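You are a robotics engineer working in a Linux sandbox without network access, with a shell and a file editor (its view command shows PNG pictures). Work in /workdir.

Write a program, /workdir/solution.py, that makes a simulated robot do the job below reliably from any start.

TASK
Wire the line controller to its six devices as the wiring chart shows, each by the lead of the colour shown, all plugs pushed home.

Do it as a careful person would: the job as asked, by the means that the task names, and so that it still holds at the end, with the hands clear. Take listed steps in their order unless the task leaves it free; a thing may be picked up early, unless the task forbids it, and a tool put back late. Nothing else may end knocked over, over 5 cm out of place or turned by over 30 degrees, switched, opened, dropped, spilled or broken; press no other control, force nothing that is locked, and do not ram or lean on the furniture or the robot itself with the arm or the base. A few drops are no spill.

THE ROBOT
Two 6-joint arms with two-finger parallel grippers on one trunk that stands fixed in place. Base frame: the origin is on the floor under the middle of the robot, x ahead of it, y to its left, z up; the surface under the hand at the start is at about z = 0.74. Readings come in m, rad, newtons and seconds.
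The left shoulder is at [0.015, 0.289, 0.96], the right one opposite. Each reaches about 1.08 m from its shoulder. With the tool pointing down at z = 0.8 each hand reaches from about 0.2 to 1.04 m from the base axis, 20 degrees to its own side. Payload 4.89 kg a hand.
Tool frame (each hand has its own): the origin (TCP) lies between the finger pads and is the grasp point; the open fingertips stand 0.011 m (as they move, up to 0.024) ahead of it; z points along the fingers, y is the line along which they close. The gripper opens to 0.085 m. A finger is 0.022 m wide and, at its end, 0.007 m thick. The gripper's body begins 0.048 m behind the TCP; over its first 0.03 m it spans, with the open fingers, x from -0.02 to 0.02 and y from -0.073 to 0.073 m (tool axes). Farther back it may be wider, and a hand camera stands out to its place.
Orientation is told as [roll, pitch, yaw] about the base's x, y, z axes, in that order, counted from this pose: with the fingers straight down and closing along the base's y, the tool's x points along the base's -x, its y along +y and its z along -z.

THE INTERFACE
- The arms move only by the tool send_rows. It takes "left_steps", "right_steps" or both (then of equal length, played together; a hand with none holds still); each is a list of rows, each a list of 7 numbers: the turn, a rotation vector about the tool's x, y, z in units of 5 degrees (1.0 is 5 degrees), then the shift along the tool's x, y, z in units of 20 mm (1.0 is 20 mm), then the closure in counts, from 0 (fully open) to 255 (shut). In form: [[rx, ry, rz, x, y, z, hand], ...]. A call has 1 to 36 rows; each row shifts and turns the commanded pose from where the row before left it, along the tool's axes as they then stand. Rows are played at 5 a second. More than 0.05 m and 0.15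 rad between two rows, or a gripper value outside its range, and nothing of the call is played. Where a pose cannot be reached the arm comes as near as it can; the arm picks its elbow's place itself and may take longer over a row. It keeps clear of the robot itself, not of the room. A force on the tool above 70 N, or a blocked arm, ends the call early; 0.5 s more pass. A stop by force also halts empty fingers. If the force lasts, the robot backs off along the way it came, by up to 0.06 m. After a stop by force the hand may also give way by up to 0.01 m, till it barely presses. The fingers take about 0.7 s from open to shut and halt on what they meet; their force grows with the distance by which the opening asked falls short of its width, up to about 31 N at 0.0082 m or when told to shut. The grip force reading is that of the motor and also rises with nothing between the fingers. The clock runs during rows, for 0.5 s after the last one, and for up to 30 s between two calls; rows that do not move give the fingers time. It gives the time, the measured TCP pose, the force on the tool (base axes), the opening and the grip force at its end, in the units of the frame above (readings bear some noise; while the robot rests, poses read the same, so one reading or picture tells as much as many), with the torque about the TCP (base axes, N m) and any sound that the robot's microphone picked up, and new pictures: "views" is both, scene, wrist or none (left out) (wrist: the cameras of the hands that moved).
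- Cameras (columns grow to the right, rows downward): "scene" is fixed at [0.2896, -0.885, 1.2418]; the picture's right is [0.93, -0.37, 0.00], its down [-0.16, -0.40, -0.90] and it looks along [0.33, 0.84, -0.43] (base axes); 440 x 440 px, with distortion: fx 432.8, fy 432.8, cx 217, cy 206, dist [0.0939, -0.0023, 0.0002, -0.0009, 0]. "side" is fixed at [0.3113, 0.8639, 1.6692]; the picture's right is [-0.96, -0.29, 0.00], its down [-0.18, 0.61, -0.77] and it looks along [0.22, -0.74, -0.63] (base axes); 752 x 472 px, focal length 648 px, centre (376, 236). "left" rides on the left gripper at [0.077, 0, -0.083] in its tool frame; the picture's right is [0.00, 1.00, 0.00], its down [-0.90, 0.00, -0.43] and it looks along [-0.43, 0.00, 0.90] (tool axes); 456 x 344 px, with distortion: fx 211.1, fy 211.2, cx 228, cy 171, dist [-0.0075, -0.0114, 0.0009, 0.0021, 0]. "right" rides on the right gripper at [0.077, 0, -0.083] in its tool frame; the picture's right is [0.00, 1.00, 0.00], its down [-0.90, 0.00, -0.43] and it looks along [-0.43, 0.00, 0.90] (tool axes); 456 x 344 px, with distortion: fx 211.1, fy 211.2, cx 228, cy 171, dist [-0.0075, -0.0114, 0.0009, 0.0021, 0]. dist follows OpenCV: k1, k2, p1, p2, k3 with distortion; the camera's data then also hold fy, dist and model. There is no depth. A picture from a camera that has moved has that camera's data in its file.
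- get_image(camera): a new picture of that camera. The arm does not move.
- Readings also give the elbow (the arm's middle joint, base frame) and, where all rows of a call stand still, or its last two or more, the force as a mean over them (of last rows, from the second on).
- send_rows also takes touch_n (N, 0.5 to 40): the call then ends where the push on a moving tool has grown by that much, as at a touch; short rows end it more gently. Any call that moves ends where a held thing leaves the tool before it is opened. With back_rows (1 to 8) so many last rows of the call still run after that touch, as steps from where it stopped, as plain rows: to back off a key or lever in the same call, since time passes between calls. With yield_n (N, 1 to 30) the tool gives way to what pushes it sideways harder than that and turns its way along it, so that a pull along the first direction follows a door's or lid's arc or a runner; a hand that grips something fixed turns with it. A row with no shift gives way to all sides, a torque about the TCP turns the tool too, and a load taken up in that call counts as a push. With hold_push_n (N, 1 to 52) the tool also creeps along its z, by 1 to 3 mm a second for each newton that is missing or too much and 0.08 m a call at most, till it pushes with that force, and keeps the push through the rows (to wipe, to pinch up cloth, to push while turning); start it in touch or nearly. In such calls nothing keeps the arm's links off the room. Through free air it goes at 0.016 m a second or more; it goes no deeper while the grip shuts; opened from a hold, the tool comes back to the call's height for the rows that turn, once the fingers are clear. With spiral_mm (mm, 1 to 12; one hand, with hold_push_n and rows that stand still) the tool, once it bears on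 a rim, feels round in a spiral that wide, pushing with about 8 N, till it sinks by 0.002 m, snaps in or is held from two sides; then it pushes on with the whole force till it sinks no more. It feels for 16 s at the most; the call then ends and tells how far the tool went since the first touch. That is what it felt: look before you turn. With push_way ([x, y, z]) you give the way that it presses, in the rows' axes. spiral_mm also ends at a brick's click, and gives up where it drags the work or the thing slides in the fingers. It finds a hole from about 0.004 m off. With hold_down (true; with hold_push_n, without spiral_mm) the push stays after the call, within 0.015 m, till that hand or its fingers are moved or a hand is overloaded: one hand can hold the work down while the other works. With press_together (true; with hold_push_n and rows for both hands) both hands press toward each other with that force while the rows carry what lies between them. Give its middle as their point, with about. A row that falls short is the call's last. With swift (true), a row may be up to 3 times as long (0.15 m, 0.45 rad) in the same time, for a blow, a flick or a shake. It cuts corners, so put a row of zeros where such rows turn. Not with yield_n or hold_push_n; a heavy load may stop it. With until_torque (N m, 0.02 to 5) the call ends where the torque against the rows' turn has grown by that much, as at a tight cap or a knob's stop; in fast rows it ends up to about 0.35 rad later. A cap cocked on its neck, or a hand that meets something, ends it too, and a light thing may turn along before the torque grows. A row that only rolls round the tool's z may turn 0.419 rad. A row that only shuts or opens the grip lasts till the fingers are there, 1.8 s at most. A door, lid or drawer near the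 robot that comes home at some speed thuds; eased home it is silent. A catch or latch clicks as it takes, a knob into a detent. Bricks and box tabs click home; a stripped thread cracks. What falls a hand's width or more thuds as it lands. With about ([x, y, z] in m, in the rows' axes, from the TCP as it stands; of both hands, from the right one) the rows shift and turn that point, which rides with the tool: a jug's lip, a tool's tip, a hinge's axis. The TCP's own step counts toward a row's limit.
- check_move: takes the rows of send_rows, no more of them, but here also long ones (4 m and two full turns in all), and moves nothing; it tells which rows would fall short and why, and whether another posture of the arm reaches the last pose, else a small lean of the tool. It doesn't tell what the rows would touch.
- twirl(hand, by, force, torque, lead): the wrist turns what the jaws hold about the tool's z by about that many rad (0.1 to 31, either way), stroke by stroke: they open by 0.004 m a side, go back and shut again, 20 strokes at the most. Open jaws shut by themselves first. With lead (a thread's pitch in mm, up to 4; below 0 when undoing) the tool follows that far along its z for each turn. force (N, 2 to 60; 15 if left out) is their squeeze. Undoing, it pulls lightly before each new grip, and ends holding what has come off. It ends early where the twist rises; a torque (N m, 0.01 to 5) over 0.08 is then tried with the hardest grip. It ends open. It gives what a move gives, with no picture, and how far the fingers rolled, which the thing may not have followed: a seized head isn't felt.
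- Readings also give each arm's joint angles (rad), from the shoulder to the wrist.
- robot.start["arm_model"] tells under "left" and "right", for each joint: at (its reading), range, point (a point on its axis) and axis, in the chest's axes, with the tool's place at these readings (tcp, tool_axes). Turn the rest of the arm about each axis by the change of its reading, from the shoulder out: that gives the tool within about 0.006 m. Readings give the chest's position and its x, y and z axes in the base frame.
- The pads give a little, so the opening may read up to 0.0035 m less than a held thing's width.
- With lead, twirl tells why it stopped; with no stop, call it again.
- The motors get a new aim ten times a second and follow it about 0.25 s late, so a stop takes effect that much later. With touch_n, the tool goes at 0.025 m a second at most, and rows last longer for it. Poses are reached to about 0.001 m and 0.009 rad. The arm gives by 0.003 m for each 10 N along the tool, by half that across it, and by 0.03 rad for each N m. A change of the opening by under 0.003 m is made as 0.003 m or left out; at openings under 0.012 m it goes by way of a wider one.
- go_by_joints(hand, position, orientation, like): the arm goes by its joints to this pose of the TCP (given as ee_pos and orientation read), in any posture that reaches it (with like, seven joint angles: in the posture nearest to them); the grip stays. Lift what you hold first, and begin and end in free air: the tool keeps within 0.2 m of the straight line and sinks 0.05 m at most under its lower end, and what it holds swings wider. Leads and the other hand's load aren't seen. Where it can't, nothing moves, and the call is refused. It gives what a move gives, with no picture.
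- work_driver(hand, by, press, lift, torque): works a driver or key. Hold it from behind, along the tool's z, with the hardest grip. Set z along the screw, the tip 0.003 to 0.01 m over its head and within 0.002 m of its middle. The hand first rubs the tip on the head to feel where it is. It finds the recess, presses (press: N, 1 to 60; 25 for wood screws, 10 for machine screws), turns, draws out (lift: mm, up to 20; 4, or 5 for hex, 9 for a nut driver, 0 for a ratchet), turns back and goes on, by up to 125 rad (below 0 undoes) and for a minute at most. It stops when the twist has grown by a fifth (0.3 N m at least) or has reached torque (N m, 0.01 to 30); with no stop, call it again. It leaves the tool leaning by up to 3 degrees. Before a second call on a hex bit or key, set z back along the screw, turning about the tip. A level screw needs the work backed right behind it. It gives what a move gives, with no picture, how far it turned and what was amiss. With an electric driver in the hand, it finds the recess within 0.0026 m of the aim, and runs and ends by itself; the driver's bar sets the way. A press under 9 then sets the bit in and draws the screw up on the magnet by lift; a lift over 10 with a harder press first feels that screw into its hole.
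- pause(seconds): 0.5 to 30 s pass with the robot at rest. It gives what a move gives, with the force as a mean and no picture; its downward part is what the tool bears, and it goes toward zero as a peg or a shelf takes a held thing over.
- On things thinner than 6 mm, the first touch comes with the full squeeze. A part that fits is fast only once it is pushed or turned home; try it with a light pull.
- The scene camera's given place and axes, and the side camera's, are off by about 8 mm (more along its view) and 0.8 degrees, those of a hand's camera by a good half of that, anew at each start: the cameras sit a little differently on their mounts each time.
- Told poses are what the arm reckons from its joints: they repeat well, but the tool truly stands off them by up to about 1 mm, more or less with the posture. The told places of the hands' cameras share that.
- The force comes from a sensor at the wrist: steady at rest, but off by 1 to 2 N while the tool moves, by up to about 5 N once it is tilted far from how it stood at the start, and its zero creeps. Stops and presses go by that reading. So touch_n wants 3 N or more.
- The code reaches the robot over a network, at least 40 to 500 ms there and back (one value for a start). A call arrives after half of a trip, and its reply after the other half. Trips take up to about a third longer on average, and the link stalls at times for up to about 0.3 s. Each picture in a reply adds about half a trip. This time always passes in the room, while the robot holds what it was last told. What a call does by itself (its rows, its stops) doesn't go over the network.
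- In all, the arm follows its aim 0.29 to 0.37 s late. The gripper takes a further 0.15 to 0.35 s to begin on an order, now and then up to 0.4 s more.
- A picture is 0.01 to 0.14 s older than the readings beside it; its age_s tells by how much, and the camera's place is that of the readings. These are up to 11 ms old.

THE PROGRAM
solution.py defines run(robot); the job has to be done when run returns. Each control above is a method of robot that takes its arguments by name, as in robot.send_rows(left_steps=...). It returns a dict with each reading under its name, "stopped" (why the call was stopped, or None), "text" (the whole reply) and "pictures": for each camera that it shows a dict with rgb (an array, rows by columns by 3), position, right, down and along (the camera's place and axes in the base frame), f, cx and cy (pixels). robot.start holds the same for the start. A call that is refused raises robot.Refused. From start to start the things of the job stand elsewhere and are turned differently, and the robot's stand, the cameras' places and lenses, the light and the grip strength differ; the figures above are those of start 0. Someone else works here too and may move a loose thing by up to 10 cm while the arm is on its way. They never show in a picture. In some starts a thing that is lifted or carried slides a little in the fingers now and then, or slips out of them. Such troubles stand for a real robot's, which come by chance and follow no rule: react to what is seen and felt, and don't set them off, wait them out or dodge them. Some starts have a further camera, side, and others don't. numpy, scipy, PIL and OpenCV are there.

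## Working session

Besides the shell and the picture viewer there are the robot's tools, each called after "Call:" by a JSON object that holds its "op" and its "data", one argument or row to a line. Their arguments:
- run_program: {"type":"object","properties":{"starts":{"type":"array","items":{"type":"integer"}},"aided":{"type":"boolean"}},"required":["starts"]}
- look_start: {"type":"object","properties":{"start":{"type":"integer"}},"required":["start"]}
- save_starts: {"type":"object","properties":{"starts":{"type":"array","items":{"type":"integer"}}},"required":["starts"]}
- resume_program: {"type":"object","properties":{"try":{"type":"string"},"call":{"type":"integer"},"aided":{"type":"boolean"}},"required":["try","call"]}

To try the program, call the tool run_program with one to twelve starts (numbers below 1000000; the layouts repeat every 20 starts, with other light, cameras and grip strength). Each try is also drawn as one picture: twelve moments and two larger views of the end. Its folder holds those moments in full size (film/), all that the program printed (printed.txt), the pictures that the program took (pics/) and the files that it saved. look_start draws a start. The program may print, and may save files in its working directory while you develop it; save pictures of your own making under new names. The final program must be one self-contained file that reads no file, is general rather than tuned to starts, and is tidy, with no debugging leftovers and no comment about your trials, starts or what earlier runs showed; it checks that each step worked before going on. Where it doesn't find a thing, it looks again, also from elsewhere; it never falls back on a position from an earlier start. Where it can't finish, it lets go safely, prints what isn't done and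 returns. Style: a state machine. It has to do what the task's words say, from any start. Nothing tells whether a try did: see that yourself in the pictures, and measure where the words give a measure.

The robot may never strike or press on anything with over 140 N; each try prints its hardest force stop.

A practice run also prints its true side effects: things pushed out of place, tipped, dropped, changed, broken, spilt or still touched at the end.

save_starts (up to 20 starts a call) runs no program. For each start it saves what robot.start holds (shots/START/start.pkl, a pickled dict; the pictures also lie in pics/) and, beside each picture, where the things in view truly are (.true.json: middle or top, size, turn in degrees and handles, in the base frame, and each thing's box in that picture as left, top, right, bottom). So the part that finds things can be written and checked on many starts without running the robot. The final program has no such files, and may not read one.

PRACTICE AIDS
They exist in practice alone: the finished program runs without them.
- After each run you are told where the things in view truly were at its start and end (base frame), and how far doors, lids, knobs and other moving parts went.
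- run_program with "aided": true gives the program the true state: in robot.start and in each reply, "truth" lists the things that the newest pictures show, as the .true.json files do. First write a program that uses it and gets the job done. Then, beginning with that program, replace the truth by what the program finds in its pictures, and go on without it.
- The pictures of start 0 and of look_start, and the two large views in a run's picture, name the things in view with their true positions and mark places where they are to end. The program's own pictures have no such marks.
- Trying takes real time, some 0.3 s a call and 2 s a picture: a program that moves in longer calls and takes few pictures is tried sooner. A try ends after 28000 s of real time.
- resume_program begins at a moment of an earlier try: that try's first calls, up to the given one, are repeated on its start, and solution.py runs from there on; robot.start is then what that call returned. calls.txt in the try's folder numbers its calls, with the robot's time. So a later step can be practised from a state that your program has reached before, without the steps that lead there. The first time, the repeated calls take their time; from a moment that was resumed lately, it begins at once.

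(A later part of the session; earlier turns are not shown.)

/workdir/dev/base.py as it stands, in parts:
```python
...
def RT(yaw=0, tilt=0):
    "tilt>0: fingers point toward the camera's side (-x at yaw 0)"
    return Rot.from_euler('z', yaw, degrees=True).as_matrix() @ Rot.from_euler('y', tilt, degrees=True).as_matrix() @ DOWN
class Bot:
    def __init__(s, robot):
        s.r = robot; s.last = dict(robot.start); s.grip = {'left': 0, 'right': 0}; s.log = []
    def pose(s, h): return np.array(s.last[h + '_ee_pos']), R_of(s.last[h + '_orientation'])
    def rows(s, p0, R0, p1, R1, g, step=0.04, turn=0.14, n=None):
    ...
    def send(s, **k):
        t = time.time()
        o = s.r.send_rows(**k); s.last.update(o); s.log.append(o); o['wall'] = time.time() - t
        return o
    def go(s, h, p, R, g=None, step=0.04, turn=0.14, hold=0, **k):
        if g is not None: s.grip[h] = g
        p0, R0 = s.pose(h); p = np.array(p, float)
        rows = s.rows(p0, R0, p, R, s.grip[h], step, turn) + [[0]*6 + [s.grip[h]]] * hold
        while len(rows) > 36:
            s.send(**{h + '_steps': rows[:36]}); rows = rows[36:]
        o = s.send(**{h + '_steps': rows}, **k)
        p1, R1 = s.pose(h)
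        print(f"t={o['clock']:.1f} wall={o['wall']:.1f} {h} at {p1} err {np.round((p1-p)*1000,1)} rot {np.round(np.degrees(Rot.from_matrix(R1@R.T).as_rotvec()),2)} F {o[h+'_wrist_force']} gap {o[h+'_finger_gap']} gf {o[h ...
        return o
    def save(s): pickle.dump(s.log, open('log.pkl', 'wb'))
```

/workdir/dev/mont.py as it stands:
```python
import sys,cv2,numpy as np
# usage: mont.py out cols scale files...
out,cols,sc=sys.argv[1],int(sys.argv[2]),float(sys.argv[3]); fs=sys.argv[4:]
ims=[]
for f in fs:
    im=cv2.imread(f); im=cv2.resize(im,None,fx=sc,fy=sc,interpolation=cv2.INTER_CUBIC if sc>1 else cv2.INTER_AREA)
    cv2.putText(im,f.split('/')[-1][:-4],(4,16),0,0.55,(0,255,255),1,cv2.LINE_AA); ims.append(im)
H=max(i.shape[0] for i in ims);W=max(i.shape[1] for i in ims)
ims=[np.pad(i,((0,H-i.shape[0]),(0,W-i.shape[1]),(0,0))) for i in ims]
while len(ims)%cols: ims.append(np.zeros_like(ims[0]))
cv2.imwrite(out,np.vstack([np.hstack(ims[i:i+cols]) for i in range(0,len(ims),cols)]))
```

View /workdir/tmp/m.png

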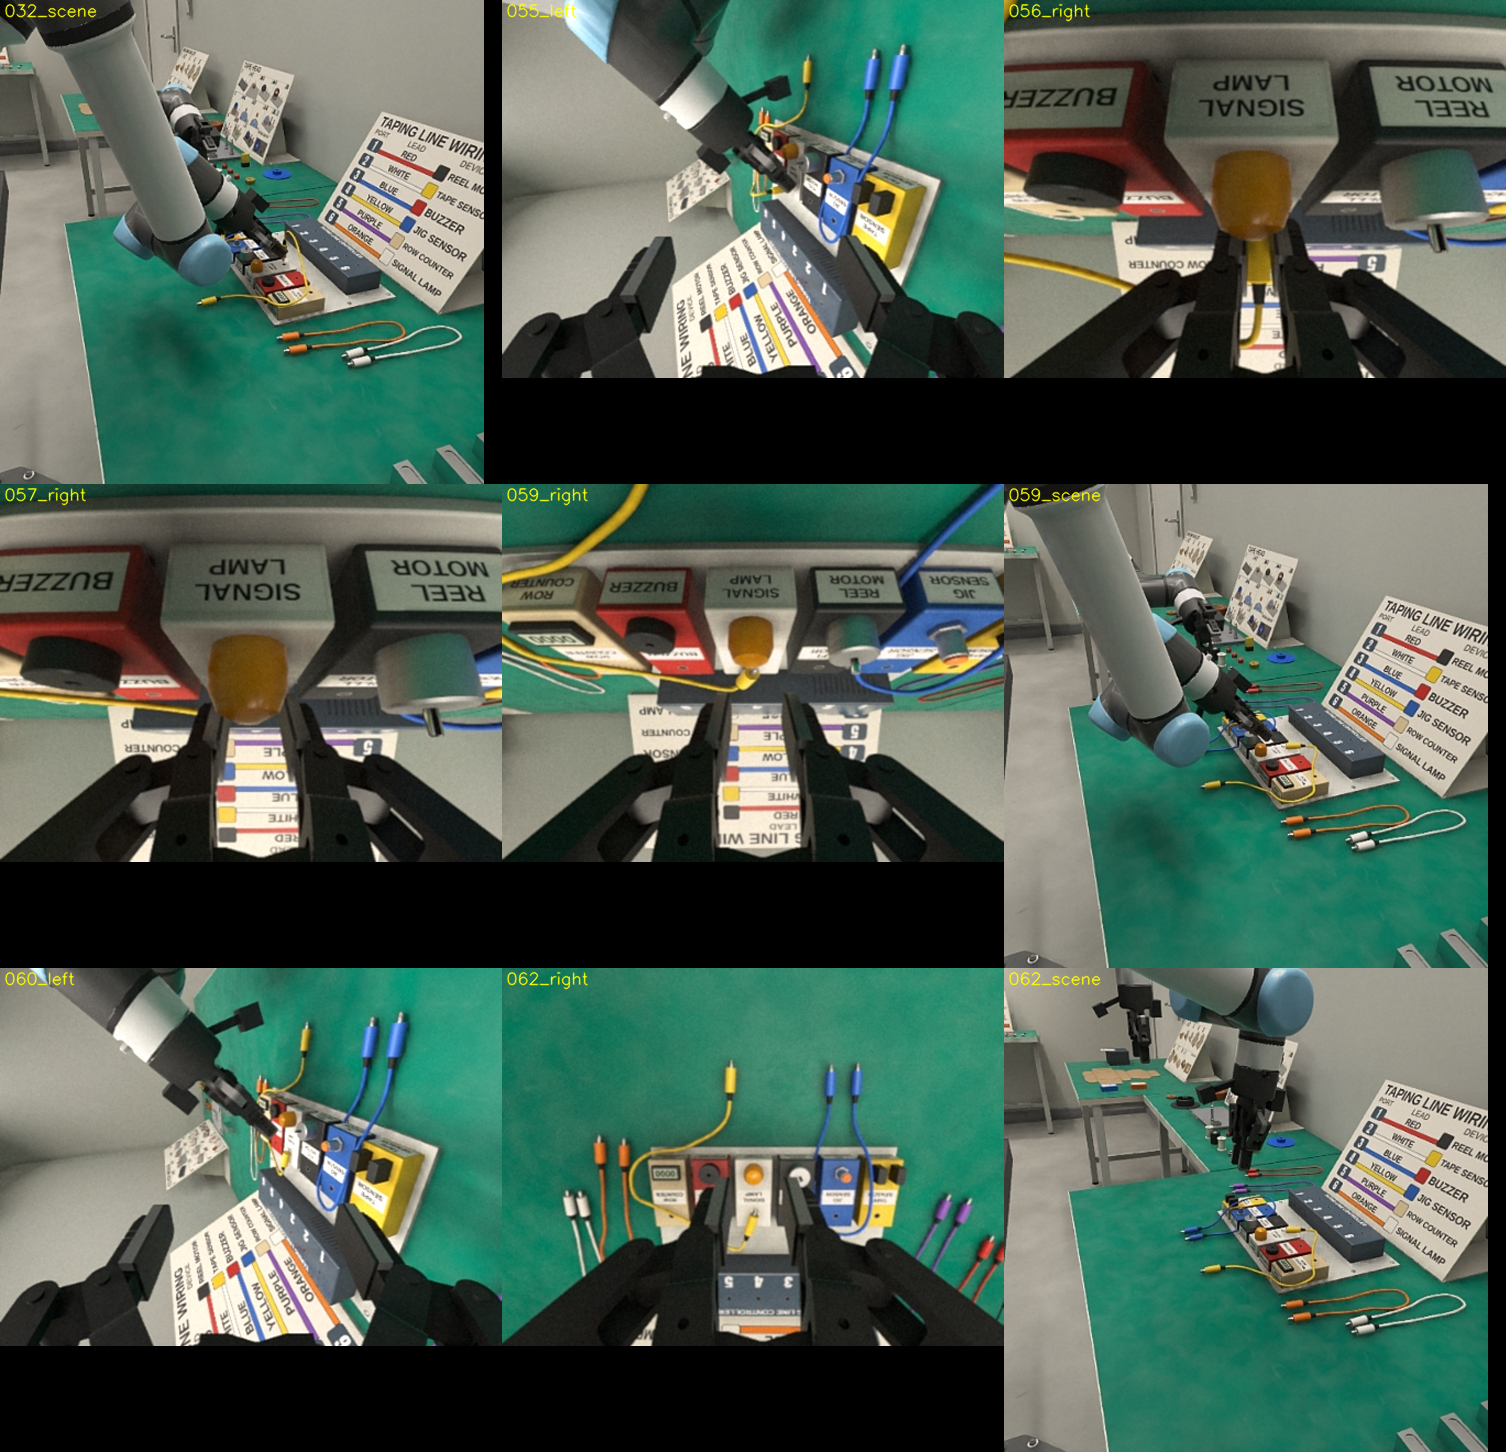

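```bash
cd /workdir; python3 - <<'E'
s=open('dev/base.py').read()
s=s.replace("s.log = []\n","s.log = []; s.cmd = {h: s.pose(h) for h in s.grip}\n")
s=s.replace("p0, R0 = s.pose(h); p = np.array(p, float)","p0, R0 = s.cmd[h]; p = np.array(p, float)")
s=s.replace("        p1, R1 = s.pose(h)\n","        p1, R1 = s.pose(h); s.cmd[h] = (p1, R1) if o['stopped'] else (p, R)\n")
s=s.replace("stop {o['stopped']}\")","T {o[h+'_torque']} stop {o['stopped']}\", [l for l in o['text'].split('\\n') if not l.startswith(('left', 'right', 'clock', 'chest'))])")
open('dev/base.py','w').write(s)
E
cat dev/base.py > solution.py; cat >> solution.py <<'E'
def run(robot):
    b = Bot(robot); b.grip['right'] = 255
    p, R = b.pose('right')
    p = p + [0, -0.0035, 0]
    b.go('right', p, R, hold=2, views='wrist')
    p = p + [0, 0, -0.004]
    for i in range(14):
        p = p + [0, 0, -0.0015]
        o = b.go('right', p, R, hold=2)
    robot.get_image(camera='left'); robot.get_image(camera='right')
    p = b.pose('right')[0]
    b.go('right', p, R, hold=2)
    b.go('right', p, R, g=175, hold=3)
    b.go('right', p - 0.06 * R[:, 2], R, views='both')
    robot.get_image(camera='left')
    b.go('left', [0.5, 0.3, 1.05], RT())
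    b.go('right', [0.58, -0.16, 0.95], RT(0, 10), views='both')
    b.save()
E
```

```text
(no output)
```

Call:
{"op": "resume_program", "data": {
  "try": "003_start0",
  "call": 23,
  "aided": true
}}

```text
start 0: the program ran to its end; ended at 94 s after 23 calls; force stops 0; side effects: none; picture: runs/005_start0/film.png
truly, at the start (base frame, m): red lead middle [0.868, 0.185, 0.743]; red plug middle [0.759, 0.222, 0.746], turned -101.0 degrees; red plug middle [0.753, 0.191, 0.746], turned -101.0 degrees; white lead middle [0.793, -0.413, 0.743]; white plug middle [0.681, -0.404, 0.746], turned -89.0 degrees; white plug middle [0.68, -0.423, 0.746], turned -92.0 degrees; blue lead middle [0.623, -0.052, 0.767]; blue plug middle [0.515, -0.037, 0.746], turned -88.0 degrees; blue plug middle [0.516, -0.068, 0.746], turned -88.0 degrees; yellow lead middle [0.621, -0.422, 0.743]; yellow plug middle [0.519, -0.37, 0.746], turned -84.0 degrees; yellow plug middle [0.522, -0.402, 0.746], turned -84.0 degrees; purple lead middle [0.799, 0.102, 0.743]; purple plug middle [0.691, 0.139, 0.746], turned -101.0 degrees; purple plug middle [0.685, 0.107, 0.746], turned -101.0 degrees; orange lead middle [0.716, -0.364, 0.743]
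truly, at the end (base frame, m): red lead middle [0.868, 0.185, 0.743]; red plug middle [0.759, 0.222, 0.746], turned -101.0 degrees; red plug middle [0.753, 0.191, 0.746], turned -101.0 degrees; white lead middle [0.793, -0.413, 0.743]; white plug middle [0.681, -0.404, 0.746], turned -89.0 degrees; white plug middle [0.68, -0.423, 0.746], turned -92.0 degrees; blue lead middle [0.623, -0.052, 0.767]; blue plug middle [0.515, -0.037, 0.746], turned -88.0 degrees; blue plug middle [0.516, -0.068, 0.746], turned -88.0 degrees; yellow lead middle [0.631, -0.239, 0.777]; yellow plug middle [0.679, -0.161, 0.788], turned -86.0 degrees; yellow plug middle [0.513, -0.191, 0.746], turned -86.0 degrees; purple lead middle [0.799, 0.102, 0.743]; purple plug middle [0.691, 0.139, 0.746], turned -101.0 degrees; purple plug middle [0.685, 0.107, 0.746], turned -101.0 degrees; orange lead middle [0.716, -0.364, 0.743]
86 -0.1614  0.808 ] err [0.1 0.4 2.1] rot [ 0.16  0.   -0.07] F [0.7, -3.0, 5.5] gap 0.0122 gf 30.6 T [0.25, -0.13, 0.22] stop None []
t=65.9 wall=3.6 right at [ 0.6585 -0.1616  0.8069] err [0.  0.2 2.5] rot [ 0.24 -0.11  0.02] F [0.9, -3.1, 6.6] gap 0.0122 gf 30.5 T [0.25, -0.14, 0.24] stop None []
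t=67.6 wall=2.7 right at [ 0.6584 -0.1616  0.8065] err [-0.1  0.2  3.6] rot [ 0.2  -0.23  0.03] F [0.5, -3.1, 8.5] gap 0.0122 gf 30.6 T [0.22, -0.15, 0.21] stop None []
t=69.3 wall=2.6 right at [ 0.6584 -0.1616  0.8061] err [-0.1  0.2  4.7] rot [ 0.24 -0.29 -0.04] F [0.3, -3.0, 10.3] gap 0.0122 gf 30.8 T [0.2, -0.17, 0.18] stop None []
t=71.0 wall=3.4 right at [ 0.6582 -0.1616  0.8056] err [-0.3  0.2  5.7] rot [ 0.24 -0.51 -0.04] F [-0.3, -3.5, 13.1] gap 0.0122 gf 30.5 T [0.22, -0.23, 0.21] stop None []
t=72.6 wall=2.8 right at [ 0.6583 -0.1618  0.8015] err [-0.2  0.   3.1] rot [ 0.24 -0.17  0.02] F [-0.2, -3.4, 8.3] gap 0.0122 gf 30.6 T [0.21, -0.14, 0.19] stop None ['heard: snap']
t=74.3 wall=2.4 right at [ 0.6583 -0.1618  0.8014] err [-0.2  0.   4.5] rot [ 0.24 -0.29 -0.04] F [-0.1, -3.2, 10.2] gap 0.0122 gf 30.6 T [0.19, -0.17, 0.18] stop None []
t=76.0 wall=3.6 right at [ 0.6584 -0.1619  0.8012] err [-0.1 -0.1  5.8] rot [ 0.24 -0.51 -0.04] F [0.4, -4.1, 14.5] gap 0.0122 gf 30.5 T [0.24, -0.23, 0.23] stop None []
t=77.6 wall=2.9 right at [ 0.6587 -0.1619  0.801 ] err [ 0.2 -0.1  7.1] rot [ 0.16 -0.69 -0.12] F [0.5, -3.4, 16.4] gap 0.0122 gf 30.8 T [0.17, -0.31, 0.19] stop None []
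t=79.3 wall=2.8 right at [ 0.6588 -0.1618  0.8006] err [0.3 0.  8.2] rot [ 0.16 -0.86 -0.12] F [-0.4, -3.6, 18.3] gap 0.0122 gf 30.3 T [0.19, -0.35, 0.2] stop None []
t=82.4 wall=3.3 right at [ 0.6592 -0.1617  0.8009] err [0.4 0.1 0.3] rot [ 0.16  0.12 -0.01] F [1.2, -3.0, 2.2] gap 0.0122 gf 30.8 T [0.2, -0.09, 0.21] stop None []
t=84.9 wall=3.1 right at [ 0.6589 -0.1616  0.7997] err [ 0.1  0.2 -0.9] rot [ 0.16  0.12 -0.01] F [1.0, -2.7, -0.7] gap 0.0269 gf 0.1 T [0.26, 0.04, 0.23] stop None []
t=86.5 wall=4.2 right at [ 0.617  -0.162   0.8417] err [ 0.8 -0.  -1.2] rot [0.16 0.12 0.05] F [1.4, -2.6, -1.5] gap 0.0269 gf 0.0 T [0.26, -0.01, 0.22] stop None []
t=90.5 wall=3.0 left at [0.5008 0.3    1.0507] err [0.8 0.  0.7] rot [-0.11 -0.11  0.11] F [-0.2, 0.2, 0.0] gap 0.0851 gf 0.1 T [-0.04, -0.05, -0.01] stop None []
t=93.0 wall=4.2 right at [ 0.5805 -0.1607  0.9502] err [ 0.5 -0.7  0.2] rot [0.17 0.2  0.08] F [-0.7, 0.7, -0.1] gap 0.0269 gf 0.1 T [-0.09, -0.08, 0.01] stop None []
```

```bash
cd /workdir; cat runs/005_start0/printed.txt | cut -c1-260; R=runs/005_start0/pics; python3 dev/mont.py tmp/m.png 3 1.1 $(ls $R/*.png | tail -8)
```

```text
t=55.6 wall=3.4 right at [ 0.6585 -0.1616  0.8174] err [0.  0.2 0. ] rot [0. 0. 0.] F [0.7, -2.4, -0.8] gap 0.0122 gf 30.4 T [0.24, 0.03, 0.2] stop None []
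t=57.4 wall=2.5 right at [ 0.6585 -0.1616  0.8122] err [0.  0.2 0.3] rot [0. 0. 0.] F [0.6, -2.8, -0.8] gap 0.0122 gf 30.7 T [0.28, 0.0, 0.25] stop None []
t=59.1 wall=2.8 right at [ 0.6586 -0.1615  0.8106] err [0.1 0.3 0.2] rot [ 0.16  0.29 -0.01] F [1.2, -3.1, -0.8] gap 0.0122 gf 30.9 T [0.25, -0.06, 0.21] stop None []
t=60.8 wall=3.3 right at [ 0.6586 -0.1617  0.8095] err [0.1 0.1 0.6] rot [ 0.16  0.17 -0.01] F [0.9, -3.0, 2.1] gap 0.0122 gf 31.1 T [0.26, -0.1, 0.23] stop None []
t=62.5 wall=2.5 right at [ 0.6587 -0.1615  0.809 ] err [0.2 0.3 1.6] rot [ 0.16  0.12 -0.07] F [0.8, -2.7, 3.4] gap 0.0122 gf 30.8 T [0.23, -0.12, 0.19] stop None []
t=64.2 wall=2.5 right at [ 0.6586 -0.1614  0.808 ] err [0.1 0.4 2.1] rot [ 0.16  0.   -0.07] F [0.7, -3.0, 5.5] gap 0.0122 gf 30.6 T [0.25, -0.13, 0.22] stop None []
t=65.9 wall=3.6 right at [ 0.6585 -0.1616  0.8069] err [0.  0.2 2.5] rot [ 0.24 -0.11  0.02] F [0.9, -3.1, 6.6] gap 0.0122 gf 30.5 T [0.25, -0.14, 0.24] stop None []
t=67.6 wall=2.7 right at [ 0.6584 -0.1616  0.8065] err [-0.1  0.2  3.6] rot [ 0.2  -0.23  0.03] F [0.5, -3.1, 8.5] gap 0.0122 gf 30.6 T [0.22, -0.15, 0.21] stop None []
t=69.3 wall=2.6 right at [ 0.6584 -0.1616  0.8061] err [-0.1  0.2  4.7] rot [ 0.24 -0.29 -0.04] F [0.3, -3.0, 10.3] gap 0.0122 gf 30.8 T [0.2, -0.17, 0.18] stop None []
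t=71.0 wall=3.4 right at [ 0.6582 -0.1616  0.8056] err [-0.3  0.2  5.7] rot [ 0.24 -0.51 -0.04] F [-0.3, -3.5, 13.1] gap 0.0122 gf 30.5 T [0.22, -0.23, 0.21] stop None []
t=72.6 wall=2.8 right at [ 0.6583 -0.1618  0.8015] err [-0.2  0.   3.1] rot [ 0.24 -0.17  0.02] F [-0.2, -3.4, 8.3] gap 0.0122 gf 30.6 T [0.21, -0.14, 0.19] stop None ['heard: snap']
t=74.3 wall=2.4 right at [ 0.6583 -0.1618  0.8014] err [-0.2  0.   4.5] rot [ 0.24 -0.29 -0.04] F [-0.1, -3.2, 10.2] gap 0.0122 gf 30.6 T [0.19, -0.17, 0.18] stop None []
t=76.0 wall=3.6 right at [ 0.6584 -0.1619  0.8012] err [-0.1 -0.1  5.8] rot [ 0.24 -0.51 -0.04] F [0.4, -4.1, 14.5] gap 0.0122 gf 30.5 T [0.24, -0.23, 0.23] stop None []
t=77.6 wall=2.9 right at [ 0.6587 -0.1619  0.801 ] err [ 0.2 -0.1  7.1] rot [ 0.16 -0.69 -0.12] F [0.5, -3.4, 16.4] gap 0.0122 gf 30.8 T [0.17, -0.31, 0.19] stop None []
t=79.3 wall=2.8 right at [ 0.6588 -0.1618  0.8006] err [0.3 0.  8.2] rot [ 0.16 -0.86 -0.12] F [-0.4, -3.6, 18.3] gap 0.0122 gf 30.3 T [0.19, -0.35, 0.2] stop None []
t=82.4 wall=3.3 right at [ 0.6592 -0.1617  0.8009] err [0.4 0.1 0.3] rot [ 0.16  0.12 -0.01] F [1.2, -3.0, 2.2] gap 0.0122 gf 30.8 T [0.2, -0.09, 0.21] stop None []
t=84.9 wall=3.1 right at [ 0.6589 -0.1616  0.7997] err [ 0.1  0.2 -0.9] rot [ 0.16  0.12 -0.01] F [1.0, -2.7, -0.7] gap 0.0269 gf 0.1 T [0.26, 0.04, 0.23] stop None []
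t=86.5 wall=4.2 right at [ 0.617  -0.162   0.8417] err [ 0.8 -0.  -1.2] rot [0.16 0.12 0.05] F [1.4, -2.6, -1.5] gap 0.0269 gf 0.0 T [0.26, -0.01, 0.22] stop None []
t=90.5 wall=3.0 left at [0.5008 0.3    1.0507] err [0.8 0.  0.7] rot [-0.11 -0.11  0.11] F [-0.2, 0.2, 0.0] gap 0.0851 gf 0.1 T [-0.04, -0.05, -0.01] stop None []
t=93.0 wall=4.2 right at [ 0.5805 -0.1607  0.9502] err [ 0.5 -0.7  0.2] rot [0.17 0.2  0.08] F [-0.7, 0.7, -0.1] gap 0.0269 gf 0.1 T [-0.09, -0.08, 0.01] stop None []
```

View /workdir/tmp/m.png

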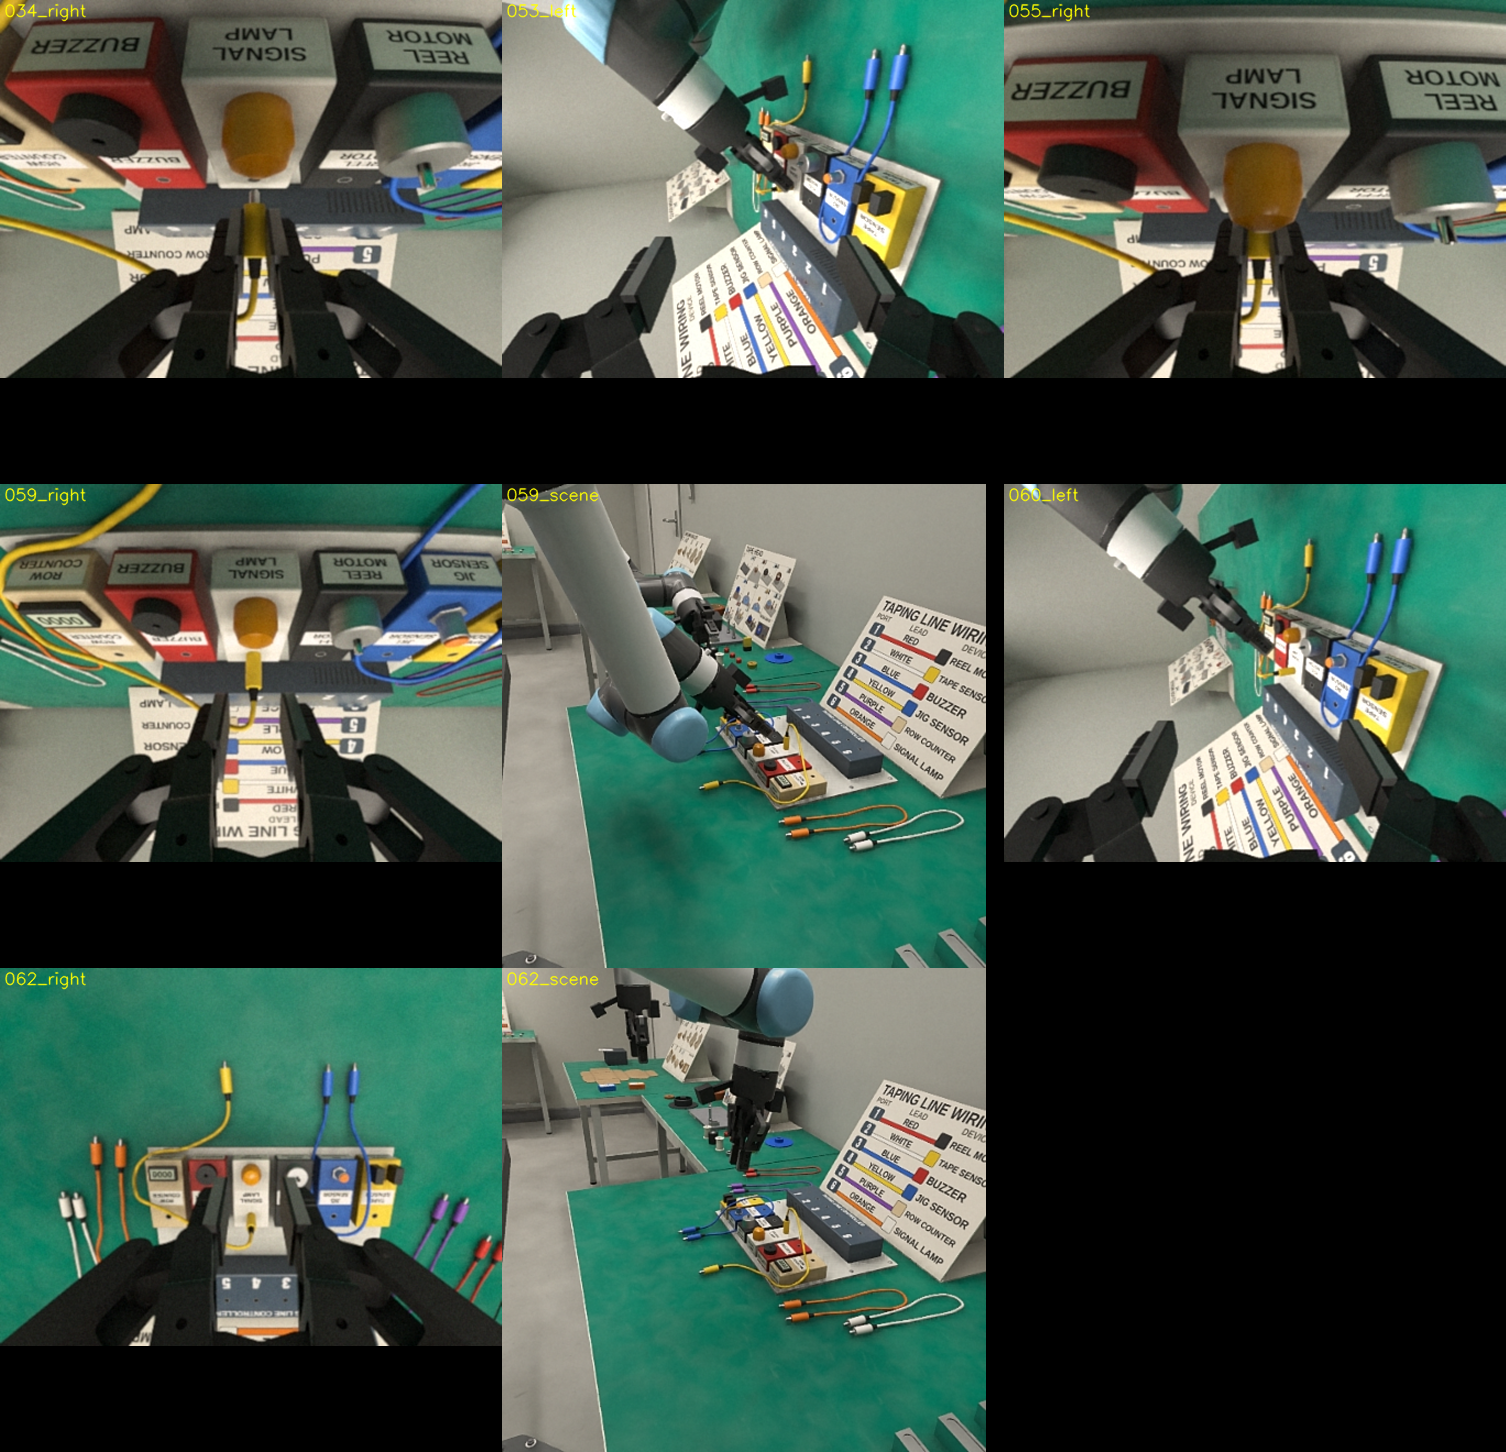

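```bash
cd /workdir; cat dev/base.py > solution.py; cat >> solution.py <<'E'
CAM = np.array([0.077, 0, -0.083])
def campose(pos, yaw, tilt):
    R = RT(yaw, tilt); return np.array(pos, float) - R @ CAM, R
def both(b, L, Rr, **k):
    rows = {}
    n = 1
    for h, (p, R) in (('left', L), ('right', Rr)):
        n = max(n, len(b.rows(*b.cmd[h], p, R, 0)))
    for h, (p, R) in (('left', L), ('right', Rr)):
        rows[h + '_steps'] = b.rows(*b.cmd[h], p, R, b.grip[h], n=n) + [[0]*6 + [b.grip[h]]] * 2; b.cmd[h] = (p, R)
    o = b.send(**rows, **k); print(o['clock'], o['stopped'], np.round(b.pose('left')[0] - L[0], 4), np.round(b.pose('right')[0] - Rr[0], 4))
def run(robot):
    b = Bot(robot); t0 = time.time()
    both(b, campose([0.60, 0.24, 1.12], 0, 12), campose([0.60, -0.28, 1.12], 0, 12), views='wrist')
    both(b, campose([0.45, 0.35, 1.12], 0, 12), campose([0.55, -0.05, 1.05], 0, -10), views='wrist')
    b.go('right', *campose([0.72, -0.05, 1.0], 0, 15), hold=2, views='wrist')
    b.go('right', *campose([0.70, -0.18, 1.0], 70, 5), hold=2, views='wrist')
    b.go('right', *campose([0.62, 0.04, 0.98], -35, -5), hold=2, views='wrist')
    b.go('right', *campose([0.60, -0.05, 1.0], 0, -40), hold=2, views='wrist')
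    print('wall', t0, time.time())
    b.save()
E
```

```text
(no output)
```

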